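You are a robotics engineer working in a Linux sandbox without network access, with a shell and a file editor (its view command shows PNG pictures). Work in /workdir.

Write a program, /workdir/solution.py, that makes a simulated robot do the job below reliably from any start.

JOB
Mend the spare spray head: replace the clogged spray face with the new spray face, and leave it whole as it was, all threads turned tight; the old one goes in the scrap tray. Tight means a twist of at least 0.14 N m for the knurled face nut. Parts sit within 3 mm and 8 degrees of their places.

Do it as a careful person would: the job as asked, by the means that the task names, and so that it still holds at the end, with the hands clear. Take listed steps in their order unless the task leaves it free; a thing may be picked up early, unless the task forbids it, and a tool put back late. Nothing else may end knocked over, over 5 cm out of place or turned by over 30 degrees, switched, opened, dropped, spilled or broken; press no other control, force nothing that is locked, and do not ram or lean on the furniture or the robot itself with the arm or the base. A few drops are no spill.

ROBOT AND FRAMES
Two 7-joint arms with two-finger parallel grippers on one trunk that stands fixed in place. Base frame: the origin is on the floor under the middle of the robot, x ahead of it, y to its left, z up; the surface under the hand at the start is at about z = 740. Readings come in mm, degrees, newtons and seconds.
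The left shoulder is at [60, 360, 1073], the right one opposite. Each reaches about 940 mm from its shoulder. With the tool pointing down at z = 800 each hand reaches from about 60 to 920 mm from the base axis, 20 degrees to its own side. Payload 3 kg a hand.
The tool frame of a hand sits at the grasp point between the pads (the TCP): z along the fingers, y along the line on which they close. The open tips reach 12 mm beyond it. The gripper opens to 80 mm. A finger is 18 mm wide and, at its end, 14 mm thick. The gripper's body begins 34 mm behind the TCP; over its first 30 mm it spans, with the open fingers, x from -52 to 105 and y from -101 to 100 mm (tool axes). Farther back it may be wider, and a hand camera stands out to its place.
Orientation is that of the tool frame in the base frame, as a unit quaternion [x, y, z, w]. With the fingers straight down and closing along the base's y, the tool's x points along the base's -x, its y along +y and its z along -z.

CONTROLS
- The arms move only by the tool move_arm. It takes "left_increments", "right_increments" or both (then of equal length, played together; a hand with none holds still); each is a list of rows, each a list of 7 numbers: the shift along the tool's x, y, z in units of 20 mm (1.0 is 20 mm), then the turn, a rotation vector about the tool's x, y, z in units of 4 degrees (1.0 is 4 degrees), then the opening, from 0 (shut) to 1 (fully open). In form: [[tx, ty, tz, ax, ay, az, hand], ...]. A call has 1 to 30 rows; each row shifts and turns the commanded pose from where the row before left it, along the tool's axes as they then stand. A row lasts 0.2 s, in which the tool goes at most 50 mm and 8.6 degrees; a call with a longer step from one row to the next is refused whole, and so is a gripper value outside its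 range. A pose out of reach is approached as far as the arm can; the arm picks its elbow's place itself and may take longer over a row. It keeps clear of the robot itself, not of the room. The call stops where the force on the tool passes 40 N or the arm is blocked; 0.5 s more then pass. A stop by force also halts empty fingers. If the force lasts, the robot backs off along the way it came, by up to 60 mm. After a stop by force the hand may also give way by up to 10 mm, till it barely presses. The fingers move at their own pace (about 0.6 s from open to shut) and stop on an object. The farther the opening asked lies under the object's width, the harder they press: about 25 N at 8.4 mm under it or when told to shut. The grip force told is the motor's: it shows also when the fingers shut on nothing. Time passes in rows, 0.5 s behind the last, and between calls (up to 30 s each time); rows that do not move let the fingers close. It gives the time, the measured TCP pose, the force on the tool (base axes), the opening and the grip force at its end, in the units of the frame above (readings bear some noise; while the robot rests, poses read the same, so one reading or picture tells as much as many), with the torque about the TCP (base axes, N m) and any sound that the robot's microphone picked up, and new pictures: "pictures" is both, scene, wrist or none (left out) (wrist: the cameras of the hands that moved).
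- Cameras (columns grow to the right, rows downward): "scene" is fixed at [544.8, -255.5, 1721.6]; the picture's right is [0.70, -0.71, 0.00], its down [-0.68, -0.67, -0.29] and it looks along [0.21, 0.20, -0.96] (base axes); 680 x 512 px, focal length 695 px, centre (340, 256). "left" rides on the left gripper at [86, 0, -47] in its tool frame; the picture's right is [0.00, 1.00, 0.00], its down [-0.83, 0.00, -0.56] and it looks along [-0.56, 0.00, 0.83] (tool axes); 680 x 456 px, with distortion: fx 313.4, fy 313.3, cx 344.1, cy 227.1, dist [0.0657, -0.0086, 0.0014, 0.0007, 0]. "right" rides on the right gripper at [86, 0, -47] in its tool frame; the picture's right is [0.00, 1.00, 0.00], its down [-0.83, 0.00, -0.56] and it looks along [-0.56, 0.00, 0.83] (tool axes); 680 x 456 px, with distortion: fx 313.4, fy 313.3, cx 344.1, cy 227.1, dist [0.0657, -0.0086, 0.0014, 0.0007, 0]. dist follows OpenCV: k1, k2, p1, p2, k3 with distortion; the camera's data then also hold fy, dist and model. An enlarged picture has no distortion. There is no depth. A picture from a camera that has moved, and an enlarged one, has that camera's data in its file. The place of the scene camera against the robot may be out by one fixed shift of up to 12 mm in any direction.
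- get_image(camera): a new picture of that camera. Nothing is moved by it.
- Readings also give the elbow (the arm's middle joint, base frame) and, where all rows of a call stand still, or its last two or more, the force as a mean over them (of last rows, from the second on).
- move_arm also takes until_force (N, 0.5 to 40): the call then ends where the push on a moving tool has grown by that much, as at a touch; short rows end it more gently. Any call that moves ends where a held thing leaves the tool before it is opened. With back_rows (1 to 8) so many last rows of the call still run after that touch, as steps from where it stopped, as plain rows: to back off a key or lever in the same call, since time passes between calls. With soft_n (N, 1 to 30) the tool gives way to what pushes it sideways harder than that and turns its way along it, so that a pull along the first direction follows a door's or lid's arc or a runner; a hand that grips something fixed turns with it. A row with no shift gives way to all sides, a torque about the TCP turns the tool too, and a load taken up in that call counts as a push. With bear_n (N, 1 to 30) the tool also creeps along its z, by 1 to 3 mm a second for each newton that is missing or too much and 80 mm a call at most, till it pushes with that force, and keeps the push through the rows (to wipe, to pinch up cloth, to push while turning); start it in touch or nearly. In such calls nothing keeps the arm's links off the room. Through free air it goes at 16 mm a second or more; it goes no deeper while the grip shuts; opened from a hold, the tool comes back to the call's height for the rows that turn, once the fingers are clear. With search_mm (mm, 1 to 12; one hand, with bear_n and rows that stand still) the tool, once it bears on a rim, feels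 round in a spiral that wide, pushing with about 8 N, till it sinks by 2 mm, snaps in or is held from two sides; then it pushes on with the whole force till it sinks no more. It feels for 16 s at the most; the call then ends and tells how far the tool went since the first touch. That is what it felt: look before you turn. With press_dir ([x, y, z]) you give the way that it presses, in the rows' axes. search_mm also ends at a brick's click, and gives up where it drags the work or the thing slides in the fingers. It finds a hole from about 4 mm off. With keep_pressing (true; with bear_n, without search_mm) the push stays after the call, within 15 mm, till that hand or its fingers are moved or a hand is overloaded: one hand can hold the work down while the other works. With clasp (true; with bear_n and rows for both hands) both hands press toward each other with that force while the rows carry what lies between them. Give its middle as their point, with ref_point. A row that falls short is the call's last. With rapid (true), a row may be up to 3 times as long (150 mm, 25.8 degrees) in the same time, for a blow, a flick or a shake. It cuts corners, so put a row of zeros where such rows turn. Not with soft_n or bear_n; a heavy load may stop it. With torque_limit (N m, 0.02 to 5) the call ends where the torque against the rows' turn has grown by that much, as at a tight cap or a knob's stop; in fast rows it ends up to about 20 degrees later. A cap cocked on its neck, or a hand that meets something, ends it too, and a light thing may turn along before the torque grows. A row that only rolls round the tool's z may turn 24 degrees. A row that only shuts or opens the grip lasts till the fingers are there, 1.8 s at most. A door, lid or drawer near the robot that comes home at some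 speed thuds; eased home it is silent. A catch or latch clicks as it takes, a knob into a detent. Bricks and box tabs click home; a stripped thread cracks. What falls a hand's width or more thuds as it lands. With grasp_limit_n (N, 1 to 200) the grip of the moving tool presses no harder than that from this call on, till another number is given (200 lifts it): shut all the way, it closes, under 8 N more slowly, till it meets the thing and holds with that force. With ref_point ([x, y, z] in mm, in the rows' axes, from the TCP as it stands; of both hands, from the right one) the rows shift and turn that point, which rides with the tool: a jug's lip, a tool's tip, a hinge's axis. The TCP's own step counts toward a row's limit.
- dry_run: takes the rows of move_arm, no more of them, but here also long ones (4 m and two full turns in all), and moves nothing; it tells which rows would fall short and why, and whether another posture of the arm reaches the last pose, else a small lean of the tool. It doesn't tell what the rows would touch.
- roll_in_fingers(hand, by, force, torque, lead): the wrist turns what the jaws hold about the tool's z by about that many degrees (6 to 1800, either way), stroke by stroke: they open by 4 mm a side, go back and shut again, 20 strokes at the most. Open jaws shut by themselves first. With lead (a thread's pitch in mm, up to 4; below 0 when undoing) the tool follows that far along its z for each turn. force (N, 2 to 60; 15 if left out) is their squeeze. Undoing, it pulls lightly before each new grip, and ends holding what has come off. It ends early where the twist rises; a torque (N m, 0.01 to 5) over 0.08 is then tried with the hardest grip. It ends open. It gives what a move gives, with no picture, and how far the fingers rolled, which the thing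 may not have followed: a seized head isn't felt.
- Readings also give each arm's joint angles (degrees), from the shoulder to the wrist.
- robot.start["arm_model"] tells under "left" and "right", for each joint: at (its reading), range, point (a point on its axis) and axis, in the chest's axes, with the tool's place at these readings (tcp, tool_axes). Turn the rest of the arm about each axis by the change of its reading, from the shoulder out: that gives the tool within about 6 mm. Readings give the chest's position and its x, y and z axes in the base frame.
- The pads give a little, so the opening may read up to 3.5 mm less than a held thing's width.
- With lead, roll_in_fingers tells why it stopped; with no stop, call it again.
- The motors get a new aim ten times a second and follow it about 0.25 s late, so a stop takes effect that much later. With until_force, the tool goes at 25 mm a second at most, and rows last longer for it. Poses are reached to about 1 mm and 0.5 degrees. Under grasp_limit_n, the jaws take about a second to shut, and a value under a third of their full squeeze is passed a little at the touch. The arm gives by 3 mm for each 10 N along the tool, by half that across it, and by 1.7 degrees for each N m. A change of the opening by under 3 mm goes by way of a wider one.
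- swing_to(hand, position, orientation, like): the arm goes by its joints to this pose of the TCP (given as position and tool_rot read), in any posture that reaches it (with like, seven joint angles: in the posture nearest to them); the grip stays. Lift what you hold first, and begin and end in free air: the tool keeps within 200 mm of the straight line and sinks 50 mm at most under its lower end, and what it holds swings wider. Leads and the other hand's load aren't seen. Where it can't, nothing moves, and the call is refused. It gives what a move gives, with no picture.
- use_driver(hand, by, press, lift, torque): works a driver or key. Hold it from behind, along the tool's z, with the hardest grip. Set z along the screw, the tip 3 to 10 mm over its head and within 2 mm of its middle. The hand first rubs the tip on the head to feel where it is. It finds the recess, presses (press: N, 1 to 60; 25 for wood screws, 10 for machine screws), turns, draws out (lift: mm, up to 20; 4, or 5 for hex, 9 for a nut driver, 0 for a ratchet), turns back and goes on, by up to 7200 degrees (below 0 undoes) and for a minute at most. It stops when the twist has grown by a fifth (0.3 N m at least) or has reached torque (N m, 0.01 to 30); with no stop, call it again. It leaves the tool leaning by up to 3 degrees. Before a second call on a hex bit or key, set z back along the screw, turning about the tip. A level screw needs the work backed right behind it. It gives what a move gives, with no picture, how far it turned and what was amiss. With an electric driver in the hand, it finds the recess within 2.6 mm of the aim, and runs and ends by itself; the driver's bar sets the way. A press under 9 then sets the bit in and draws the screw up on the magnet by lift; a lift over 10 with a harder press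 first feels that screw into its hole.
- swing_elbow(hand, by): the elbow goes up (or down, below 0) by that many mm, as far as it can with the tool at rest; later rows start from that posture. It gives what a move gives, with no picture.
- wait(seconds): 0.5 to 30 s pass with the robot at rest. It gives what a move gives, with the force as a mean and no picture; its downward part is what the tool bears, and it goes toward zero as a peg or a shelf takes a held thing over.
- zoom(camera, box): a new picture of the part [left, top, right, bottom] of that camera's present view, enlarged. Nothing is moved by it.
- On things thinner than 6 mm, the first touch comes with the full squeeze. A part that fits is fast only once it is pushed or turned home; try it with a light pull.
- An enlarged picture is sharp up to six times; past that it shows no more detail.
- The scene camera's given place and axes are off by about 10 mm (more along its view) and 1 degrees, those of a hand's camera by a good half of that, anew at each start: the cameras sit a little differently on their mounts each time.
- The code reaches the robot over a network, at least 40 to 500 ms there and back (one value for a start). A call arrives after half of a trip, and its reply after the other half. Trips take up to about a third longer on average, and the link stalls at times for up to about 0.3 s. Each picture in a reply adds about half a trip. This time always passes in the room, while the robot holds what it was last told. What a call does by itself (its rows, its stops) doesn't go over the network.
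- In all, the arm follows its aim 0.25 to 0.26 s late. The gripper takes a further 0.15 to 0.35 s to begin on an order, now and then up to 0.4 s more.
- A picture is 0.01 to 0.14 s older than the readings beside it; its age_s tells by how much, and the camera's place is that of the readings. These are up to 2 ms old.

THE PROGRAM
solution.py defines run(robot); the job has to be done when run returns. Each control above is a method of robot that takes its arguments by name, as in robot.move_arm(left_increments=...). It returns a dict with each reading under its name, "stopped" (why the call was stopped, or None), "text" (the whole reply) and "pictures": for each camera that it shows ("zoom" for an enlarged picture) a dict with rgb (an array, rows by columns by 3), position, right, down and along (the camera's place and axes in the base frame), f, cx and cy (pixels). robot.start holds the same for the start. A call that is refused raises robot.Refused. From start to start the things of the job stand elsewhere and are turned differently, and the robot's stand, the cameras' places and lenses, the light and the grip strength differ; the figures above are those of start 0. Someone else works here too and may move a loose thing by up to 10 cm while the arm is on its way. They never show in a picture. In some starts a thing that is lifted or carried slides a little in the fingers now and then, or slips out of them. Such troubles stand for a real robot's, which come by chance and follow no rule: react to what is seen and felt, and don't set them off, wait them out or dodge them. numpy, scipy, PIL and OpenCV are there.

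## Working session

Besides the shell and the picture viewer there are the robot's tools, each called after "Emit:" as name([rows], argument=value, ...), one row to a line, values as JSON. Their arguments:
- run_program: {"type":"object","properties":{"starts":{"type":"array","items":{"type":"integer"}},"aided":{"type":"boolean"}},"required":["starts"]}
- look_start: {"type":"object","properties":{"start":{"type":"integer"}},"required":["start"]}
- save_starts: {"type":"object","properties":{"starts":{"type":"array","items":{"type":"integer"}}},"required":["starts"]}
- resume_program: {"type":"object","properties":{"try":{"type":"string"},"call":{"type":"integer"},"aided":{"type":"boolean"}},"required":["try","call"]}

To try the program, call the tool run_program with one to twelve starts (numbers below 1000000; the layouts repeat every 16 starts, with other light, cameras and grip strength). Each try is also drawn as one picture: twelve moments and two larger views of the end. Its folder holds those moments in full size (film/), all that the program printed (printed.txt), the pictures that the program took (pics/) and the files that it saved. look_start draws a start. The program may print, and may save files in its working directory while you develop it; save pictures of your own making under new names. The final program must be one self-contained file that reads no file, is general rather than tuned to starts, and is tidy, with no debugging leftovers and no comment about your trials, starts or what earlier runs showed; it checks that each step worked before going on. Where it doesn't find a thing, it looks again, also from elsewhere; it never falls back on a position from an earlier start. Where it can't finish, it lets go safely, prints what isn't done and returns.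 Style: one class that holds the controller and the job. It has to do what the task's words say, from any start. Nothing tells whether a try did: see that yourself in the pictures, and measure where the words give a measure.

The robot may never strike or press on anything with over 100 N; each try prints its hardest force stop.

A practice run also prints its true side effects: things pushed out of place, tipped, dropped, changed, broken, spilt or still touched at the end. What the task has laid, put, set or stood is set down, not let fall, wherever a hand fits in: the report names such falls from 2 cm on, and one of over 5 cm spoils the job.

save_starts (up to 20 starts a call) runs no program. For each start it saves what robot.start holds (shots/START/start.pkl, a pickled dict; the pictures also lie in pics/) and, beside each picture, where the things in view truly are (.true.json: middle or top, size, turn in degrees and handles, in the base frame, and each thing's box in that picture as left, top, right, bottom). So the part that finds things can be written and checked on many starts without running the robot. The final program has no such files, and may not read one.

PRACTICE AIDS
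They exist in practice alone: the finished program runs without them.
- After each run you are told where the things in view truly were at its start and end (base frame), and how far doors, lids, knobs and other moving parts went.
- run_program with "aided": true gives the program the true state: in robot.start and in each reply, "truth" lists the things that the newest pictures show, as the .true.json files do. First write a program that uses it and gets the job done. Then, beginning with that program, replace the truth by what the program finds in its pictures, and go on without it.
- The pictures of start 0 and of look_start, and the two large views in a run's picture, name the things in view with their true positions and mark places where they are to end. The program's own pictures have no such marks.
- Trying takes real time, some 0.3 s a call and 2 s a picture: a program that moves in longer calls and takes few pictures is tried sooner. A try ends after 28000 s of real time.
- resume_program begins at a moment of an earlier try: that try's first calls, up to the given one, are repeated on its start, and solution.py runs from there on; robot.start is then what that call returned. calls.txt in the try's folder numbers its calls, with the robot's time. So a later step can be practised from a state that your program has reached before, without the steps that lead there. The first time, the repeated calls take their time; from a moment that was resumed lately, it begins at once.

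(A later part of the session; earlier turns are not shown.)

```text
  < close_on None offset [-0.3, 0.0, 9.5][0.02, -0.01, -1.0] at [739.9, 165.7, 840.5] true knurled f[739, 166, 840]y-139t0 cpu0.0
  . t419 n10 l 739.1,165.5,849.9 e0.2,-0.0,-90 F-1.7,-2.6,0.3 Tz0.09 o21.5 g24.0 j17,88,-16,50,-65 el1242  knurled f[739, 166, 840]y-142t0
  . t420 n1 l 739.6,167.0,850.0 e0.2,-0.0,-90 F-0.6,-1.0,-0.0 Tz-0.01 o36.7 g0.0 j17,88,-16,50,-65 el1242  
  . t421 n2 l 739.9,167.2,849.5 e0.0,0.3,-61 F-0.4,0.6,0.6 Tz-0.01 o36.7 g0.0 j12,88,-11,50,-39 el1245  
  . t422 n1 l 739.5,165.7,849.3 e0.2,-0.3,-61 F-0.1,0.0,0.2 Tz0.02 o36.7 g0.0 j12,88,-11,49,-39 el1245  
  > close_on knurled face nut
   . t423 n1 l 739.1,165.4,849.3 e0.2,-0.3,-61 F-1.3,-0.2,0.5 Tz-0.01 o21.4 g24.1 j12,88,-11,49,-39 el1245  
  < close_on None offset [-0.2, 0.0, 8.8][0.01, 0.01, -1.0] at [739.9, 165.7, 840.5] true knurled f[739, 166, 840]y-142t0 cpu0.0
  . t425 n6 l 739.7,164.4,849.2 e0.2,-0.1,-67 F-1.7,-0.2,1.0 Tz-0.06 o21.1 g23.9 j13,88,-12,49,-44 el1245 stopped in row 4 (left hand): the torque grew by the amount asked; the commanded pose is now the measured one knurled f[739, 166, 840]y-142t0
 > let_go_on_head knurled face nut
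  . t426 n1 l 739.7,164.4,849.2 e0.2,-0.1,-67 F-0.2,-0.3,-0.1 Tz0.01 o41.9 g0.0 j13,88,-12,49,-44 el1245  
  . t427 n2 l 739.5,164.4,870.1 e0.2,-0.1,-67 F-0.3,0.4,0.4 Tz-0.03 o41.9 g0.0 j13,88,-12,51,-44 el1255  
 > nut_height
  . t428 n1 l 740.3,165.9,875.5 e0.2,-0.1,-67 F-0.3,0.5,-0.3 Tz0.01 o41.9 g0.1 j13,88,-12,52,-45 el1257  
  . t430 n1 l 740.3,166.0,875.6 e0.2,-0.1,-67 F-0.0,-0.0,-0.1 Tz0.0 o0.2 g19.0 j13,88,-12,52,-45 el1257  
  . t432 n8 l 740.2,165.0,863.1 e0.2,-0.1,-67 F0.1,-0.9,0.7 Tz0.02 o0.2 g18.8 j13,88,-12,51,-44 el1249 stopped in row 8 (left hand): the force on the tool changed by as much as was asked; the commanded pose now lies on the row's line, as far along as th 
  . t433 n1 l 739.2,164.5,882.3 e0.2,-0.1,-67 F0.7,0.9,0.5 Tz0.01 o0.2 g18.7 j14,88,-11,52,-45 el1260  
 < nut_height -0.30  cpu0.0
> recover None
 . t434 n2 r 470.0,-520.1,1000.1 e0.0,-0.2,0 F-0.7,-0.7,-0.2 Tz0.02 o79.3 g0.0 j-2,144,-0,48,-21 el1400  
. t438 n17 l 470.6,519.7,998.4 e-0.2,-0.1,0 F0.4,-0.5,-0.5 Tz0.0 o80.1 g0.2 j-4,144,-1,48,-20 el1399

start 21: the program ran to its end; ended at 604 s after 317 calls; force stops 0; side effects: none; picture: runs/015_start21/film.png
truly, at the start (base frame, mm): spare spray valve middle [682.0, 17.0, 791.0], turned -80.0 degrees; new spray face middle [840.0, -20.0, 746.0], turned -99.0 degrees; bumper ring middle [675.0, 56.0, 820.0], turned -80.0 degrees; knurled face nut middle [675.0, 56.0, 840.0], turned -80.0 degrees; clogged spray face middle [675.0, 56.0, 824.0], turned -80.0 degrees; scrap top [787.0, -199.0, 744.0], turned -59.0 degrees; spare parts pan middle [766.0, 249.0, 747.0], turned -91.0 degrees; scrap tray middle [787.0, -199.0, 756.0], turned -59.0 degrees
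truly, at the end (base frame, mm): spare spray valve middle [682.0, 17.0, 791.0], turned -80.0 degrees; new spray face middle [675.0, 56.0, 824.0], turned -156.0 degrees; bumper ring middle [675.0, 56.0, 820.0], turned -66.0 degrees; knurled face nut middle [675.0, 56.0, 840.0], turned -111.0 degrees; clogged spray face middle [787.0, -197.0, 750.0], turned -162.0 degrees; scrap top [787.0, -199.0, 744.0], turned -59.0 degrees; blue tape gun middle [714.0, 745.0, 769.0], turned 5.0 degrees
-0.4,0.5 Tz0.1 o21.6 g29.0 j18,94,-16,47,-48 el1259  knurled f[675, 56, 840]y-110t0
  . t578 n1 l 674.5,56.8,849.3 e-0.0,0.2,-84 F0.1,0.0,-0.1 Tz-0.01 o36.5 g0.0 j18,94,-16,47,-48 el1259  
  . t579 n1 l 674.9,57.0,849.0 e-0.1,0.1,-71 F-0.2,-0.3,0.2 Tz0.0 o36.5 g0.0 j15,94,-13,47,-37 el1261  
  > close_on knurled face nut
   . t580 n1 l 674.4,56.6,849.2 e-0.1,0.1,-71 F-1.1,0.1,0.2 Tz0.0 o21.5 g29.2 j15,94,-14,47,-37 el1260  
  < close_on None offset [-0.6, 0.0, 8.7][0.0, -0.01, -1.0] at [674.9, 56.1, 840.5] true knurled f[675, 56, 840]y-110t0 cpu0.0
  . t584 n10 l 674.4,55.6,849.2 e0.1,-0.1,-101 F-0.7,-0.4,2.7 Tz0.15 o21.5 g29.5 j21,94,-19,48,-63 el1256  knurled f[675, 56, 840]y-110t0
  . t585 n1 l 674.4,55.8,848.4 e0.2,-0.0,-101 F-0.4,-0.1,0.6 Tz0.0 o36.4 g0.2 j21,94,-19,48,-64 el1256  
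  . t586 n2 l 674.6,56.3,848.9 e-0.1,-0.1,-71 F-0.4,-0.4,-0.5 Tz0.0 o36.4 g0.1 j15,94,-14,47,-37 el1263  
  > close_on knurled face nut
   . t588 n1 l 674.6,56.4,849.1 e-0.1,-0.1,-71 F-0.4,0.1,0.5 Tz0.02 o21.3 g28.8 j15,94,-14,47,-37 el1263  
  < close_on None offset [-0.3, 0.0, 8.6][0.01, -0.01, -1.0] at [674.9, 56.1, 840.5] true knurled f[675, 56, 840]y-111t0 cpu0.0
  . t590 n6 l 674.6,56.3,849.1 e-0.2,-0.0,-77 F-1.7,1.4,0.4 Tz-0.11 o21.4 g29.1 j16,94,-14,47,-42 el1259 stopped in row 4 (left hand): the torque grew by the amount asked; the commanded pose is now the measured one knurled f[675, 56, 840]y-111t0
 > let_go_on_head knurled face nut
  . t591 n1 l 674.6,56.4,849.1 e-0.2,-0.0,-76 F-0.1,-0.1,-0.2 Tz-0.02 o42.5 g0.1 j16,94,-14,47,-42 el1258  
  . t592 n2 l 674.3,56.5,869.9 e-0.2,-0.0,-76 F-1.3,-0.5,-0.2 Tz0.0 o42.5 g0.1 j17,95,-14,49,-42 el1271  
 > nut_height
  . t593 n1 l 675.2,56.6,875.4 e-0.2,-0.0,-76 F0.1,-0.4,-0.7 Tz-0.04 o42.5 g0.1 j17,94,-14,49,-42 el1276  
  . t594 n1 l 674.6,56.8,874.9 e0.0,0.0,-76 F-0.2,-0.1,-0.1 Tz-0.01 o0.1 g20.4 j17,94,-14,49,-42 el1273  
  . t597 n8 l 675.2,55.7,863.1 e0.0,0.0,-76 F-0.4,0.6,0.2 Tz0.01 o0.1 g20.4 j17,94,-14,48,-42 el1266 stopped in row 8 (left hand): the force on the tool changed by as much as was asked; the commanded pose now lies on the row's line, as far along as th 
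  . t598 n1 l 675.0,56.1,884.5 e-0.2,-0.0,-76 F0.3,0.1,0.4 Tz0.01 o0.1 g21.2 j17,94,-13,50,-42 el1275  
 < nut_height -0.30  cpu0.0
> recover None
 . t599 n2 r 470.3,-520.5,1000.2 e0.1,-0.0,-0 F0.6,-0.1,0.3 Tz-0.02 o80.1 g0.1 j-43,144,-15,50,-10 el1391  
. t604 n19 l 469.9,520.7,998.1 e0.0,-0.1,0 F0.5,-0.6,0.1 Tz0.0 o79.7 g0.0 j-4,144,-1,48,-20 el1401

start 23: the program ran to its end; ended at 481 s after 251 calls; force stops 0; side effects: none; picture: runs/015_start23/film.png
truly, at the start (base frame, mm): spare spray valve middle [725.0, 65.0, 791.0], turned -123.0 degrees; new spray face middle [766.0, 349.0, 750.0], turned -165.0 degrees; bumper ring middle [746.0, 99.0, 820.0], turned -123.0 degrees; knurled face nut middle [746.0, 99.0, 840.0], turned -123.0 degrees; clogged spray face middle [746.0, 99.0, 824.0], turned -123.0 degrees; scrap top [794.0, -183.0, 744.0], turned -86.0 degrees; scrap tray middle [794.0, -183.0, 756.0], turned -86.0 degrees; spare parts pan middle [755.0, 300.0, 747.0], turned -90.0 degrees
truly, at the end (base frame, mm): spare spray valve middle [725.0, 65.0, 791.0], turned -123.0 degrees; new spray face middle [747.0, 99.0, 824.0], turned -94.0 degrees; bumper ring middle [747.0, 99.0, 820.0], turned -94.0 degrees; knurled face nut middle [747.0, 99.0, 840.0], turned -129.0 degrees; clogged spray face middle [801.0, -182.0, 750.0], turned 177.0 degrees; scrap top [794.0, -183.0, 744.0], turned -86.0 degrees; spare parts pan middle [755.0, 300.0, 747.0], turned -90.0 degrees
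2  
  . t453 n1 l 748.3,99.0,849.0 e0.2,-0.1,-66 F0.4,-0.7,0.3 Tz-0.01 o35.7 g0.0 j7,78,-7,53,-41 el1222  
  > close_on knurled face nut
   . t454 n1 l 747.0,98.2,848.8 e-0.1,-0.1,-65 F-1.6,-0.2,0.9 Tz-0.03 o21.2 g31.8 j8,79,-7,53,-41 el1222  
  < close_on None offset [0.5, 0.0, 8.3][-0.02, 0.02, -1.0] at [747.5, 98.9, 840.5] true knurled f[747, 99, 840]y-119t0 cpu0.0
  . t459 n10 l 746.7,97.9,848.3 e0.0,0.0,-95 F-2.7,-1.6,-3.5 Tz0.24 o21.3 g31.8 j13,79,-12,54,-68 el1215  knurled f[747, 99, 840]y-129t0
  . t460 n1 l 747.3,98.7,850.2 e0.0,0.0,-96 F-1.3,-0.9,-1.9 Tz0.0 o36.4 g0.1 j13,78,-12,54,-68 el1219  
  . t462 n2 l 748.6,99.1,849.4 e-0.2,0.1,-65 F0.7,0.3,-0.2 Tz-0.04 o36.4 g0.1 j8,78,-7,54,-41 el1220  
  . t462 n1 l 747.2,97.9,849.4 e0.1,-0.2,-66 F0.0,-0.2,-0.3 Tz-0.02 o36.4 g0.1 j8,79,-8,53,-41 el1222  
  . t464 n1 l 746.8,98.9,849.4 e-0.1,0.1,-66 F-0.2,0.4,0.6 Tz0.01 o36.4 g0.0 j8,79,-7,53,-42 el1221  
  > close_on knurled face nut
   . t465 n1 l 746.5,98.9,849.2 e-0.2,0.1,-66 F-0.6,-0.1,0.4 Tz-0.02 o21.4 g32.1 j8,79,-7,53,-42 el1218  
  < close_on None offset [-0.4, 0.0, 8.7][-0.03, 0.0, -1.0] at [747.5, 98.9, 840.5] true knurled f[747, 99, 840]y-129t0 cpu0.0
  . t466 n6 l 746.6,98.8,849.2 e-0.2,0.1,-67 F1.3,-0.7,0.5 Tz-0.11 o21.5 g32.0 j8,79,-7,53,-43 el1222 stopped in row 2 (left hand): the torque grew by the amount asked; the commanded pose is now the measured one knurled f[747, 99, 840]y-129t0
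 > let_go_on_head knurled face nut
  . t467 n1 l 746.6,98.8,849.1 e-0.2,0.1,-67 F-0.2,0.2,-0.1 Tz-0.03 o42.3 g0.0 j8,79,-7,53,-43 el1222  
  . t469 n2 l 746.8,98.9,870.3 e-0.2,0.1,-67 F0.4,-0.8,0.1 Tz0.02 o42.3 g0.1 j8,79,-7,55,-43 el1234  
 > nut_height
  . t470 n1 l 748.4,98.7,875.9 e-0.2,0.1,-67 F0.1,1.4,-0.3 Tz-0.02 o42.3 g0.1 j8,78,-7,56,-43 el1230  
  . t472 n1 l 748.1,98.6,875.6 e-0.2,0.1,-67 F-0.1,0.1,0.2 Tz0.04 o0.0 g24.6 j8,78,-7,56,-43 el1232  
  . t474 n8 l 748.2,99.4,863.1 e-0.2,0.1,-67 F-1.0,0.3,-0.1 Tz-0.02 o0.0 g25.8 j8,78,-7,55,-43 el1228 stopped in row 8 (left hand): the force on the tool changed by as much as was asked; the commanded pose now lies on the row's line, as far along as th 
  . t475 n1 l 748.3,98.9,883.7 e-0.2,0.1,-67 F-0.5,-0.3,-0.3 Tz-0.02 o0.0 g25.4 j9,78,-7,56,-43 el1234  
 < nut_height -0.30  cpu0.0
> recover None
 . t476 n2 r 470.3,-519.5,1000.0 e0.0,-0.1,0 F0.6,0.0,1.1 Tz0.01 o79.7 g0.1 j-2,144,-0,48,-21 el1400  
. t481 n19 l 467.3,520.1,1000.0 e-0.0,-0.1,-0 F-0.5,-0.3,0.3 Tz-0.01 o80.0 g0.0 j-11,145,-4,48,-19 el1399

start 25: the program ran to its end; ended at 702 s after 403 calls; force stops 0; side effects: none; picture: runs/015_start25/film.png
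truly, at the start (base frame, mm): spare spray valve middle [717.0, -41.0, 791.0], turned -65.0 degrees; new spray face middle [635.0, 110.0, 746.0], turned -30.0 degrees; bumper ring middle [700.0, -5.0, 820.0], turned -65.0 degrees; knurled face nut middle [700.0, -5.0, 840.0], turned -65.0 degrees; clogged spray face middle [700.0, -5.0, 824.0], turned -65.0 degrees; scrap top [755.0, -287.0, 744.0], turned -81.0 degrees; scrap tray middle [755.0, -287.0, 756.0], turned -81.0 degrees; spare parts pan middle [755.0, 200.0, 747.0], turned -90.0 degrees
truly, at the end (base frame, mm): spare spray valve middle [715.0, -41.0, 791.0], turned -64.0 degrees; new spray face middle [698.0, -5.0, 824.0], turned -12.0 degrees; bumper ring middle [698.0, -5.0, 820.0], turned -112.0 degrees; knurled face nut middle [698.0, -5.0, 840.0], turned -16.0 degrees; clogged spray face middle [761.0, -290.0, 750.0], turned -68.0 degrees; scrap top [755.0, -287.0, 744.0], turned -81.0 degrees; scrap tray middle [755.0, -287.0, 756.0], turned -81.0 degrees
840.5] true knurled f[698, -5, 840]y-15t0 cpu0.0
  . t676 n10 r 698.0,-4.4,849.1 e0.5,-0.3,45 F-2.3,3.4,-0.1 Tz0.06 o21.5 g31.2 j-1,81,2,52,-16 el1226  knurled f[698, -5, 840]y-15t0
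  . t677 n1 r 699.0,-5.0,849.8 e0.1,-0.3,44 F-0.7,1.0,-0.0 Tz0.02 o36.5 g0.0 j-2,81,1,52,-16 el1226  
  . t678 n2 r 697.8,-5.1,849.0 e0.1,-0.2,75 F-0.5,0.1,-0.7 Tz0.02 o36.5 g0.1 j2,81,-2,52,-44 el1228  
  > close_on knurled face nut
   . t679 n1 r 697.8,-5.0,849.0 e0.2,-0.3,74 F-0.2,0.0,0.4 Tz0.01 o21.3 g30.4 j2,81,-2,52,-44 el1228  
  < close_on None offset [-0.2, -0.0, 8.5][0.02, 0.0, -1.0] at [698.4, -4.9, 840.5] true knurled f[698, -5, 840]y-15t0 cpu0.0
  . t681 n6 r 698.0,-4.6,848.9 e0.3,-0.2,62 F1.2,-0.5,0.3 Tz0.12 o21.2 g29.7 j0,81,-0,52,-33 el1228  knurled f[698, -5, 840]y-15t0
  . t683 n1 r 698.0,-4.6,848.9 e0.3,-0.2,62 F-0.0,-0.1,-0.1 Tz0.0 o36.2 g0.1 j0,81,-0,52,-33 el1228  
  . t683 n1 r 698.2,-4.3,848.3 e0.1,-0.2,74 F-0.2,0.7,0.2 Tz0.01 o36.2 g0.1 j3,81,-2,52,-44 el1226  
  > close_on knurled face nut
   . t685 n1 r 698.2,-4.4,848.6 e0.1,-0.2,74 F-0.2,0.1,0.2 Tz-0.01 o21.6 g30.6 j3,81,-2,52,-44 el1226  
  < close_on None offset [0.4, -0.0, 8.1][0.02, 0.01, -1.0] at [698.4, -4.9, 840.5] true knurled f[698, -5, 840]y-15t0 cpu0.0
  . t688 n10 r 698.5,-4.4,848.6 e0.2,-0.2,44 F0.8,0.7,1.3 Tz-0.01 o21.6 g30.8 j-2,81,2,52,-16 el1227  knurled f[698, -5, 840]y-16t0
  . t689 n1 r 698.3,-4.4,847.9 e0.2,-0.2,44 F-0.0,-0.0,0.6 Tz-0.02 o36.3 g0.1 j-2,81,2,52,-16 el1227  
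  . t690 n2 r 698.4,-4.4,848.3 e0.2,-0.3,75 F1.0,-0.5,-1.3 Tz0.0 o36.3 g0.0 j3,81,-3,52,-44 el1226  
  > close_on knurled face nut
   . t691 n1 r 698.2,-4.4,848.2 e0.1,-0.2,74 F-0.1,-0.1,-0.1 Tz0.04 o21.3 g30.4 j3,81,-3,52,-43 el1224  
  < close_on None offset [0.4, -0.0, 7.7][0.02, 0.02, -1.0] at [698.4, -4.9, 840.5] true knurled f[698, -5, 840]y-16t0 cpu0.0
  . t694 n6 r 697.6,-5.5,848.3 e0.2,-0.1,62 F-2.6,-0.8,-0.1 Tz0.07 o20.9 g29.4 j1,81,-1,52,-33 el1227  knurled f[698, -5, 840]y-16t0
Stopped: the nut does not get tight. Not done: turn the nut tight.
> recover None
 . t694 n2 l 470.3,519.4,1000.5 e-0.2,-0.0,0 F0.6,-0.2,-0.1 Tz0.0 o80.0 g0.0 j26,144,8,49,-28 el1399  
 > let_go_on_head knurled face nut
  . t696 n1 r 697.7,-5.3,848.5 e0.4,-0.2,62 F-0.1,0.0,-0.3 Tz-0.01 o41.9 g0.1 j1,81,-1,52,-33 el1227  
  . t697 n2 r 698.0,-4.5,869.3 e0.2,-0.1,62 F0.3,-0.1,0.4 Tz0.02 o41.9 g0.0 j1,81,-1,54,-33 el1238  
. t702 n21 r 468.3,-520.1,999.8 e-0.1,-0.5,-0 F-0.1,0.1,0.1 Tz-0.01 o79.7 g0.1 j-22,145,-7,48,-16 el1398

start 26: the program ran to its end; ended at 496 s after 280 calls; force stops 0; side effects: none; picture: runs/015_start26/film.png
truly, at the start (base frame, mm): spare spray valve middle [789.0, 97.0, 791.0], turned -78.0 degrees; new spray face middle [654.0, 91.0, 746.0], turned 0.0 degrees; bumper ring middle [780.0, 136.0, 820.0], turned -78.0 degrees; knurled face nut middle [780.0, 136.0, 840.0], turned -78.0 degrees; clogged spray face middle [780.0, 136.0, 824.0], turned -78.0 degrees; scrap top [760.0, -133.0, 744.0], turned -76.0 degrees; scrap tray middle [760.0, -133.0, 756.0], turned -76.0 degrees; spare parts pan middle [755.0, 300.0, 747.0], turned -90.0 degrees
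truly, at the end (base frame, mm): spare spray valve middle [789.0, 97.0, 791.0], turned -78.0 degrees; new spray face middle [781.0, 136.0, 824.0], turned -6.0 degrees; bumper ring middle [780.0, 136.0, 820.0], turned 28.0 degrees; knurled face nut middle [780.0, 136.0, 840.0], turned -99.0 degrees; clogged spray face middle [764.0, -134.0, 750.0], turned -125.0 degrees; scrap top [760.0, -133.0, 744.0], turned -76.0 degrees; spare parts pan middle [755.0, 300.0, 747.0], turned -90.0 degrees
48.3 e-0.2,0.1,56 F0.1,-0.3,-0.2 Tz-0.01 o36.1 g0.1 j-10,71,10,57,68 el1202  
  . t472 n5 l 780.1,135.6,848.2 e-0.2,0.3,-62 F0.7,0.5,1.1 Tz0.01 o36.1 g0.0 j11,71,-10,57,-40 el1194  
  > close_on knurled face nut
   . t474 n1 l 780.7,135.7,848.3 e-0.2,0.1,-62 F0.2,-0.2,0.0 Tz-0.05 o21.3 g34.1 j11,71,-10,57,-40 el1194  
  < close_on None offset [-0.0, -0.0, 7.8][-0.02, -0.01, -1.0] at [780.5, 135.6, 840.5] true knurled f[780, 136, 840]y-98t0 cpu0.0
  . t477 n10 l 780.4,135.8,848.2 e-0.5,0.0,-92 F4.4,0.7,-0.6 Tz0.27 o21.3 g33.7 j16,71,-15,57,-68 el1198  knurled f[780, 136, 840]y-99t0
  . t478 n1 l 780.1,135.3,848.0 e-0.4,0.1,-92 F0.9,0.6,0.0 Tz0.0 o36.5 g0.0 j16,71,-15,57,-68 el1198  
  . t479 n2 l 779.8,135.3,848.0 e-0.4,-0.0,-62 F0.1,0.8,-0.1 Tz0.01 o36.5 g0.1 j11,71,-10,56,-40 el1201  
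  . t480 n1 l 780.9,136.1,849.1 e0.1,0.1,-62 F0.0,-0.3,-0.8 Tz-0.01 o36.5 g0.0 j11,70,-10,57,-40 el1200  
  > close_on knurled face nut
   . t482 n1 l 780.6,135.9,849.0 e0.1,0.1,-62 F-0.6,0.1,0.1 Tz0.08 o21.1 g34.0 j11,71,-10,57,-40 el1200  
  < close_on None offset [-0.3, -0.0, 8.5][-0.0, -0.01, -1.0] at [780.5, 135.6, 840.5] true knurled f[780, 136, 840]y-99t0 cpu0.0
  . t482 n6 l 780.6,135.9,849.0 e0.1,0.1,-64 F-0.7,0.8,-0.1 Tz-0.13 o21.2 g33.6 j11,71,-10,57,-42 el1200 stopped in row 3 (left hand): the torque grew by the amount asked; the commanded pose is now the measured one knurled f[780, 136, 840]y-99t0
 > let_go_on_head knurled face nut
  . t484 n1 l 780.6,136.0,849.0 e0.1,0.1,-64 F-0.0,-0.2,0.1 Tz0.01 o42.2 g0.1 j11,71,-10,57,-42 el1200  
  . t485 n2 l 780.3,135.5,871.0 e0.1,0.1,-64 F-0.3,0.4,-0.6 Tz0.01 o42.2 g0.1 j11,71,-10,59,-42 el1210  
 > nut_height
  . t485 n1 l 780.5,135.8,875.0 e0.1,0.1,-64 F-0.5,0.0,-0.3 Tz-0.02 o42.2 g0.0 j11,71,-10,59,-42 el1208  
  . t487 n1 l 780.6,135.7,875.1 e0.1,0.1,-64 F0.0,-0.1,0.2 Tz-0.01 o0.1 g26.4 j11,71,-10,59,-42 el1208  
  . t489 n8 l 781.0,136.0,863.2 e0.1,0.1,-64 F-0.6,-0.3,1.2 Tz-0.02 o0.1 g26.2 j11,71,-10,58,-42 el1202 stopped in row 8 (left hand): the force on the tool changed by as much as was asked; the commanded pose now lies on the row's line, as far along as th 
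  . t490 n1 l 780.8,135.8,882.7 e0.1,0.1,-64 F0.5,0.1,-0.2 Tz-0.01 o0.1 g26.4 j11,70,-10,60,-42 el1212  
 < nut_height -0.20  cpu0.0
> recover None
 . t492 n2 r 470.7,-519.7,999.9 e-0.0,0.1,0 F0.1,0.2,-0.4 Tz-0.01 o80.3 g0.2 j-1,144,-0,49,-21 el1400  
. t496 n19 l 468.1,519.8,1000.5 e-0.2,-0.0,0 F-0.1,-0.1,-0.2 Tz-0.01 o79.6 g0.0 j-6,145,-2,49,-20 el1398

start 27: the program ran to its end; ended at 442 s after 259 calls; force stops 0; side effects: none; picture: runs/015_start27/film.png
truly, at the start (base frame, mm): spare spray valve middle [684.0, 48.0, 791.0], turned -84.0 degrees; new spray face middle [541.0, 286.0, 746.0], turned -1.0 degrees; bumper ring middle [679.0, 87.0, 820.0], turned -84.0 degrees; knurled face nut middle [679.0, 87.0, 840.0], turned -84.0 degrees; clogged spray face middle [679.0, 87.0, 824.0], turned -84.0 degrees; scrap top [680.0, -151.0, 744.0], turned -69.0 degrees; scrap tray middle [680.0, -151.0, 756.0], turned -69.0 degrees; spare parts pan middle [655.0, 300.0, 747.0], turned -90.0 degrees
truly, at the end (base frame, mm): spare spray valve middle [684.0, 48.0, 791.0], turned -84.0 degrees; new spray face middle [680.0, 88.0, 824.0], turned -26.0 degrees; bumper ring middle [679.0, 88.0, 820.0], turned -77.0 degrees; knurled face nut middle [679.0, 88.0, 840.0], turned -143.0 degrees; clogged spray face middle [681.0, -153.0, 750.0], turned -124.0 degrees; scrap top [680.0, -151.0, 744.0], turned -69.0 degrees; spare parts pan middle [655.0, 300.0, 747.0], turned -90.0 degrees; blue tape gun middle [613.0, 795.0, 769.0], turned 5.0 degrees
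y the amount asked; the commanded pose is now the measured one knurled f[679, 88, 840]y-138t0
 > tighten
  . t416 n1 l 679.3,88.0,849.1 e0.2,-0.2,47 F0.1,-0.4,0.2 Tz0.01 o36.1 g0.0 j-7,97,6,45,67 el1271  
  . t418 n5 l 679.5,88.1,849.0 e0.2,-0.3,-69 F-0.4,-1.0,-0.1 Tz-0.01 o36.1 g0.1 j15,97,-14,45,-37 el1269  
  > close_on knurled face nut
   . t420 n1 l 679.3,87.9,849.0 e0.2,-0.3,-69 F-0.2,-0.1,0.2 Tz0.08 o21.2 g30.4 j15,97,-13,45,-37 el1269  
  < close_on None offset [0.2, 0.0, 8.5][0.02, 0.01, -1.0] at [679.7, 88.3, 840.5] true knurled f[679, 88, 840]y-138t0 cpu0.0
  . t424 n10 l 679.2,87.5,848.9 e0.2,-0.0,-98 F-2.5,-1.7,0.5 Tz0.24 o21.1 g28.9 j20,97,-18,46,-64 el1264  knurled f[679, 88, 840]y-142t0
  . t425 n1 l 679.9,88.3,848.8 e0.2,-0.0,-99 F-0.9,-0.4,0.1 Tz0.01 o35.9 g0.0 j20,97,-18,46,-64 el1267  
  . t426 n2 l 679.4,87.9,848.4 e0.3,-0.1,-68 F0.2,-0.4,0.0 Tz-0.02 o35.9 g0.0 j14,97,-13,46,-36 el1265  
  > close_on knurled face nut
   . t428 n1 l 679.3,87.7,848.7 e0.3,0.1,-68 F-0.1,0.1,0.0 Tz0.07 o21.0 g30.5 j15,97,-13,46,-36 el1265  
  < close_on None offset [0.3, 0.0, 8.2][0.01, 0.02, -1.0] at [679.7, 88.3, 840.5] true knurled f[679, 88, 840]y-142t0 cpu0.0
  . t428 n6 l 679.3,87.7,848.5 e0.2,0.1,-69 F0.1,-0.9,0.4 Tz-0.11 o21.0 g30.7 j15,97,-13,46,-37 el1265 stopped in row 2 (left hand): the torque grew by the amount asked; the commanded pose is now the measured one knurled f[679, 88, 840]y-143t0
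 > let_go_on_head knurled face nut
  . t430 n1 l 679.3,87.6,848.6 e0.2,0.1,-69 F0.1,-0.1,-0.4 Tz-0.01 o42.2 g0.1 j15,97,-13,46,-37 el1265  
  . t431 n2 l 678.6,87.7,870.0 e0.2,0.1,-69 F-0.2,1.3,-0.4 Tz-0.04 o42.2 g0.1 j15,97,-13,48,-37 el1278  
 > nut_height
  . t431 n1 l 680.3,88.0,876.1 e0.2,0.1,-69 F0.2,1.1,-0.3 Tz0.04 o42.2 g0.1 j15,97,-12,48,-38 el1277  
  . t433 n1 l 680.1,88.1,876.0 e0.2,0.1,-69 F0.1,0.1,-0.1 Tz-0.01 o0.0 g25.0 j15,97,-12,48,-38 el1277  
  . t436 n8 l 680.8,87.6,863.3 e0.2,0.1,-69 F-0.1,1.0,0.8 Tz0.02 o0.0 g25.0 j15,96,-13,47,-37 el1270 stopped in row 8 (left hand): the force on the tool changed by as much as was asked; the commanded pose now lies on the row's line, as far along as th 
  . t436 n1 l 681.0,87.9,883.6 e0.2,0.1,-69 F-0.3,1.1,0.7 Tz-0.01 o0.0 g25.9 j16,96,-12,49,-38 el1280  
 < nut_height -0.10  cpu0.0
> recover None
 . t437 n2 r 469.6,-520.1,998.8 e-0.2,-0.2,-0 F0.9,0.7,-0.7 Tz0.01 o79.8 g0.0 j3,145,1,48,-22 el1400  
. t442 n19 l 468.4,521.4,1001.1 e0.0,-0.1,0 F-0.1,-0.6,-0.5 Tz0.0 o79.7 g0.0 j-5,145,-2,48,-20 el1399

start 29: the program ran to its end; ended at 581 s after 290 calls; force stops 0; side effects: none; picture: runs/015_start29/film.png
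truly, at the start (base frame, mm): spare spray valve middle [666.0, -79.0, 791.0], turned -52.0 degrees; new spray face middle [708.0, 144.0, 750.0], turned 89.0 degrees; bumper ring middle [642.0, -47.0, 820.0], turned -52.0 degrees; knurled face nut middle [642.0, -47.0, 840.0], turned -52.0 degrees; clogged spray face middle [642.0, -47.0, 824.0], turned -52.0 degrees; scrap top [749.0, -323.0, 744.0], turned -106.0 degrees; spare parts pan middle [755.0, 150.0, 747.0], turned -90.0 degrees; scrap tray middle [749.0, -323.0, 756.0], turned -106.0 degrees
truly, at the end (base frame, mm): spare spray valve middle [666.0, -79.0, 791.0], turned -51.0 degrees; new spray face middle [641.0, -48.0, 824.0], turned 8.0 degrees; bumper ring middle [641.0, -48.0, 820.0], turned -83.0 degrees; knurled face nut middle [641.0, -48.0, 840.0], turned 73.0 degrees; clogged spray face middle [756.0, -327.0, 750.0], turned -52.0 degrees; scrap top [749.0, -323.0, 744.0], turned -106.0 degrees; blue tape gun middle [713.0, 645.0, 769.0], turned 5.0 degrees; scrap tray middle [749.0, -323.0, 756.0], turned -106.0 degrees
 el1281  knurled f[641, -48, 840]y74t0
  . t550 n1 r 640.7,-47.9,849.4 e-0.0,0.1,43 F0.1,0.1,-0.1 Tz-0.03 o36.4 g0.1 j14,102,-12,44,-7 el1280  
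  . t551 n2 r 640.5,-47.3,849.2 e-0.3,-0.0,73 F0.0,0.0,0.2 Tz0.02 o36.4 g0.0 j20,101,-17,44,-34 el1278  
  > close_on knurled face nut
   . t553 n1 r 640.7,-47.7,849.2 e-0.1,-0.1,73 F0.2,0.0,0.2 Tz0.09 o21.5 g32.3 j19,101,-17,44,-34 el1278  
  < close_on None offset [0.1, -0.0, 8.7][0.01, 0.01, -1.0] at [641.1, -47.9, 840.5] true knurled f[641, -48, 840]y74t0 cpu0.0
  . t555 n6 r 640.7,-47.9,849.2 e-0.1,0.1,61 F1.1,0.1,0.5 Tz0.09 o20.9 g30.8 j17,102,-15,44,-24 el1278  knurled f[641, -48, 840]y74t0
  . t557 n1 r 640.7,-47.9,849.2 e-0.1,0.1,61 F-0.1,0.1,-0.0 Tz0.02 o36.1 g0.1 j17,102,-15,44,-24 el1278  
  . t558 n1 r 640.4,-47.3,849.4 e-0.1,-0.1,73 F-0.2,0.0,0.3 Tz-0.02 o36.1 g0.0 j20,101,-17,44,-34 el1275  
  . t559 n1 r 641.4,-48.3,848.4 e-0.2,0.0,73 F0.3,0.0,0.5 Tz-0.01 o36.1 g0.0 j19,101,-17,44,-34 el1276  
  > close_on knurled face nut
   . t560 n1 r 640.5,-48.7,848.4 e-0.0,0.4,73 F-1.3,-1.1,0.0 Tz0.01 o21.5 g32.6 j20,101,-17,44,-35 el1276  
  < close_on None offset [-0.9, -0.0, 7.9][0.01, 0.01, -1.0] at [641.1, -47.9, 840.5] true knurled f[641, -48, 840]y74t0 cpu0.0
  . t565 n10 r 640.3,-48.2,848.1 e0.0,0.0,43 F0.7,1.5,0.0 Tz0.03 o21.5 g32.4 j14,102,-12,43,-8 el1283  knurled f[641, -48, 840]y74t0
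  . t567 n1 r 640.7,-47.9,848.9 e0.0,0.0,43 F0.1,0.1,-0.8 Tz-0.01 o36.6 g0.1 j14,102,-12,43,-8 el1283  
  . t568 n2 r 640.8,-47.8,849.1 e0.0,0.3,73 F-0.5,-1.1,0.2 Tz0.01 o36.6 g0.0 j20,101,-17,44,-35 el1278  
  > close_on knurled face nut
   . t570 n1 r 640.7,-47.9,849.1 e0.0,0.2,73 F-0.2,0.0,0.1 Tz-0.08 o21.3 g32.8 j19,101,-17,44,-35 el1278  
  < close_on None offset [-0.1, -0.0, 8.6][0.0, 0.02, -1.0] at [641.1, -47.9, 840.5] true knurled f[641, -48, 840]y74t0 cpu0.0
  . t572 n6 r 640.5,-48.1,849.1 e0.0,0.2,61 F0.2,0.5,-1.1 Tz0.12 o21.2 g31.7 j17,102,-15,44,-24 el1278  knurled f[641, -48, 840]y73t0
Stopped: the nut does not get tight. Not done: turn the nut tight.
> recover None
 . t574 n2 l 470.5,520.0,1000.0 e0.0,0.1,0 F-0.2,0.3,-0.1 Tz0.03 o79.5 g0.1 j8,144,2,49,-23 el1400  
 > let_go_on_head knurled face nut
  . t575 n1 r 640.5,-48.1,849.1 e0.1,0.1,61 F-0.1,0.2,0.2 Tz0.01 o42.2 g0.0 j17,102,-15,44,-24 el1278  
  . t576 n2 r 641.2,-48.9,869.0 e0.1,0.1,61 F0.4,0.3,0.4 Tz0.01 o42.2 g0.0 j18,102,-14,46,-24 el1289  
. t581 n19 r 471.4,-520.2,999.3 e-0.1,-0.1,0 F1.4,0.1,0.5 Tz-0.02 o80.3 g0.1 j-4,144,-1,48,-21 el1401

start 30: the program ran to its end; ended at 612 s after 309 calls; force stops 0; side effects: none; picture: runs/015_start30/film.png
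truly, at the start (base frame, mm): spare spray valve middle [650.0, 7.0, 791.0], turned -109.0 degrees; new spray face middle [789.0, 256.0, 750.0], turned 108.0 degrees; bumper ring middle [663.0, 45.0, 820.0], turned -109.0 degrees; knurled face nut middle [663.0, 45.0, 840.0], turned -109.0 degrees; clogged spray face middle [663.0, 45.0, 824.0], turned -109.0 degrees; scrap top [771.0, -202.0, 744.0], turned -83.0 degrees; scrap tray middle [771.0, -202.0, 756.0], turned -83.0 degrees; spare parts pan middle [755.0, 250.0, 747.0], turned -90.0 degrees
truly, at the end (base frame, mm): spare spray valve middle [650.0, 7.0, 791.0], turned -108.0 degrees; new spray face middle [662.0, 45.0, 824.0], turned 100.0 degrees; bumper ring middle [663.0, 45.0, 820.0], turned -63.0 degrees; knurled face nut middle [663.0, 45.0, 840.0], turned -144.0 degrees; clogged spray face middle [777.0, -205.0, 750.0], turned -128.0 degrees; scrap top [771.0, -202.0, 744.0], turned -83.0 degrees; blue tape gun middle [714.0, 745.0, 769.0], turned 5.0 degrees
.3 Tz0.19 o21.3 g22.8 j7,96,-7,45,-71 el1266  knurled f[663, 45, 840]y-143t0
  . t583 n1 l 662.6,44.2,848.4 e0.0,0.0,-103 F-0.2,0.1,0.1 Tz0.0 o36.3 g0.1 j8,96,-7,45,-71 el1266  
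  . t584 n2 l 662.8,43.7,848.2 e-0.3,0.0,-73 F0.5,0.1,0.5 Tz-0.02 o36.3 g0.0 j2,96,-2,45,-44 el1268  
  . t586 n1 l 662.3,44.5,848.4 e0.4,-0.2,-73 F0.2,1.0,0.1 Tz-0.02 o36.3 g0.0 j2,96,-2,45,-44 el1270  
  > close_on knurled face nut
   . t587 n1 l 662.6,44.8,849.0 e0.4,-0.2,-73 F0.9,0.0,0.1 Tz-0.02 o20.9 g22.9 j2,96,-2,45,-44 el1270  
  < close_on None offset [-0.4, 0.0, 8.5][0.06, -0.0, -1.0] at [662.8, 44.5, 840.5] true knurled f[663, 45, 840]y-143t0 cpu0.0
  . t590 n6 l 662.5,45.2,849.0 e0.2,-0.1,-85 F0.2,0.0,0.1 Tz0.09 o22.0 g22.8 j4,96,-4,45,-54 el1269  knurled f[663, 45, 840]y-143t0
  . t591 n1 l 662.5,45.2,849.0 e0.2,-0.1,-85 F-0.0,0.0,0.2 Tz-0.02 o36.3 g0.1 j4,96,-4,45,-54 el1269  
  . t592 n1 l 662.6,45.3,848.7 e0.3,-0.0,-73 F0.4,0.3,-0.3 Tz-0.02 o36.3 g0.0 j2,96,-2,45,-44 el1269  
  > close_on knurled face nut
   . t594 n1 l 662.5,45.3,848.6 e0.3,-0.0,-73 F-0.1,0.1,0.4 Tz0.04 o21.3 g22.7 j2,96,-2,45,-44 el1269  
  < close_on None offset [-0.9, -0.0, 8.1][0.06, 0.01, -1.0] at [662.8, 44.5, 840.5] true knurled f[663, 45, 840]y-143t0 cpu0.0
  . t597 n10 l 662.6,45.5,849.0 e0.4,-0.1,-103 F1.9,0.9,0.9 Tz0.15 o21.3 g23.4 j8,96,-8,46,-70 el1269  knurled f[663, 45, 840]y-143t0
  . t598 n1 l 662.1,45.2,848.8 e0.4,-0.1,-103 F1.0,0.1,-0.1 Tz0.0 o36.2 g0.0 j8,96,-8,45,-70 el1269  
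  . t600 n2 l 662.6,44.9,849.6 e0.3,0.0,-73 F-0.7,0.5,0.5 Tz0.01 o36.2 g0.1 j3,96,-3,46,-43 el1269  
  > close_on knurled face nut
   . t601 n1 l 662.6,45.1,849.5 e0.3,0.0,-73 F-0.1,0.3,0.3 Tz0.03 o21.2 g23.1 j3,96,-3,46,-43 el1266  
  < close_on None offset [-0.7, -0.0, 9.0][0.04, 0.03, -1.0] at [662.8, 44.5, 840.5] true knurled f[663, 45, 840]y-143t0 cpu0.0
  . t603 n6 l 662.6,44.9,849.5 e0.3,0.0,-84 F0.5,0.4,-0.6 Tz0.06 o21.6 g23.7 j5,96,-5,46,-54 el1269  knurled f[663, 45, 840]y-144t0
Stopped: the nut does not get tight. Not done: turn the nut tight.
> recover None
 . t605 n2 r 470.0,-520.1,999.5 e0.1,0.3,0 F0.3,0.0,0.5 Tz0.02 o80.1 g0.1 j-2,144,-1,49,-21 el1400  
 > let_go_on_head knurled face nut
  . t606 n1 l 662.6,44.9,849.5 e0.3,0.0,-85 F-0.2,0.1,-0.2 Tz-0.01 o41.8 g0.1 j5,96,-5,46,-54 el1269  
  . t607 n2 l 662.6,45.0,869.2 e0.3,0.0,-85 F-0.5,-0.4,-0.1 Tz0.04 o41.8 g0.0 j6,96,-5,47,-54 el1278  
. t612 n20 l 469.4,520.9,999.4 e-0.2,-0.2,0 F0.0,0.4,0.3 Tz0.03 o79.5 g0.0 j-19,144,-6,48,-17 el1396

start 31: the program ran to its end; ended at 504 s after 255 calls; force stops 0; side effects: none; picture: runs/015_start31/film.png
truly, at the start (base frame, mm): spare spray valve middle [589.0, 114.0, 791.0], turned -84.0 degrees; new spray face middle [738.0, 139.0, 746.0], turned 5.0 degrees; bumper ring middle [585.0, 154.0, 820.0], turned -84.0 degrees; knurled face nut middle [585.0, 154.0, 840.0], turned -84.0 degrees; clogged spray face middle [585.0, 154.0, 824.0], turned -84.0 degrees; scrap top [689.0, -115.0, 744.0], turned -119.0 degrees; scrap tray middle [689.0, -115.0, 756.0], turned -119.0 degrees; spare parts pan middle [638.0, 351.0, 747.0], turned -89.0 degrees
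truly, at the end (base frame, mm): spare spray valve middle [588.0, 116.0, 791.0], turned -84.0 degrees; new spray face middle [584.0, 155.0, 824.0], turned 63.0 degrees; bumper ring middle [584.0, 155.0, 820.0], turned -56.0 degrees; knurled face nut middle [584.0, 155.0, 840.0], turned 176.0 degrees; clogged spray face middle [689.0, -115.0, 750.0], turned -84.0 degrees; scrap top [689.0, -115.0, 744.0], turned -119.0 degrees; spare parts pan middle [638.0, 351.0, 747.0], turned -89.0 degrees
0.7 Tz0.11 o21.1 g37.0 j17,124,-13,34,-48 el1326  knurled f[584, 155, 840]y176t0
  . t476 n1 l 584.9,155.1,849.1 e0.2,0.0,-78 F-0.5,-0.6,-0.1 Tz-0.02 o36.1 g0.0 j17,124,-13,34,-48 el1331  
  . t478 n1 l 585.2,154.8,849.4 e0.1,0.2,-67 F0.4,-0.3,-0.7 Tz-0.02 o36.1 g0.0 j15,124,-11,34,-38 el1330  
  > close_on knurled face nut
   . t479 n1 l 584.5,154.2,849.4 e0.1,0.2,-67 F-1.2,-0.2,0.5 Tz-0.03 o21.4 g37.2 j15,124,-11,34,-38 el1329  
  < close_on None offset [-0.6, 0.0, 8.9][0.01, -0.03, -1.0] at [585.2, 153.9, 840.5] true knurled f[584, 155, 840]y176t0 cpu0.0
  . t483 n10 l 584.0,154.1,849.4 e0.2,0.2,-96 F-2.6,-2.4,-0.6 Tz0.14 o21.4 g37.3 j20,124,-15,34,-64 el1328  knurled f[584, 155, 840]y176t0
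  . t485 n1 l 584.5,154.0,849.7 e0.2,0.1,-97 F-1.3,0.2,0.1 Tz0.0 o36.3 g0.0 j20,124,-15,34,-65 el1328  
  . t486 n2 l 584.8,154.3,848.9 e0.0,0.3,-66 F1.1,0.8,-0.1 Tz0.01 o36.3 g0.1 j15,124,-11,34,-37 el1329  
  > close_on knurled face nut
   . t487 n1 l 584.8,154.3,848.8 e0.0,0.3,-67 F0.4,0.1,0.1 Tz-0.1 o21.5 g37.3 j15,124,-11,34,-38 el1329  
  < close_on None offset [-0.5, 0.0, 8.3][0.02, -0.02, -1.0] at [585.2, 153.9, 840.5] true knurled f[584, 155, 840]y176t0 cpu0.0
  . t489 n6 l 584.8,154.2,848.8 e0.1,0.1,-67 F1.2,0.6,-0.7 Tz-0.12 o21.5 g36.9 j15,124,-11,34,-38 el1330 stopped in row 2 (left hand): the torque grew by the amount asked; the commanded pose is now the measured one knurled f[584, 155, 840]y176t0
 > let_go_on_head knurled face nut
  . t490 n1 l 584.8,154.2,848.8 e0.1,0.1,-67 F0.1,-0.0,0.0 Tz0.01 o42.1 g0.0 j15,124,-11,34,-38 el1330  
  . t491 n2 l 585.0,155.0,869.8 e0.1,0.1,-67 F-0.3,0.5,-0.7 Tz0.0 o42.1 g0.0 j16,124,-10,36,-39 el1340  
 > nut_height
  . t492 n1 l 585.0,153.5,875.1 e0.1,0.1,-67 F0.4,0.0,0.0 Tz0.0 o42.1 g0.1 j16,124,-9,37,-39 el1341  
  . t495 n1 l 585.0,153.4,875.1 e0.1,0.1,-67 F-0.1,-0.2,0.1 Tz0.01 o0.1 g26.7 j16,124,-9,37,-39 el1341  
  . t497 n8 l 585.1,152.9,863.3 e0.1,0.1,-67 F-0.1,0.3,-0.1 Tz0.01 o0.1 g25.9 j16,124,-10,36,-39 el1337 stopped in row 8 (left hand): the force on the tool changed by as much as was asked; the commanded pose now lies on the row's line, as far along as th 
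  . t498 n1 l 585.1,153.3,882.5 e0.1,0.1,-67 F0.8,-0.2,-1.1 Tz0.0 o0.1 g26.3 j17,124,-9,38,-40 el1346  
 < nut_height -0.10  cpu0.0
> recover None
 . t500 n2 r 469.2,-520.2,1000.3 e0.0,0.0,-0 F-0.8,-0.2,-0.1 Tz0.02 o80.0 g0.2 j7,144,2,49,-23 el1396  
. t504 n15 l 468.2,520.4,998.8 e-0.1,-0.0,0 F-0.8,1.4,0.1 Tz-0.02 o79.8 g0.0 j-3,145,-1,48,-21 el1398
```

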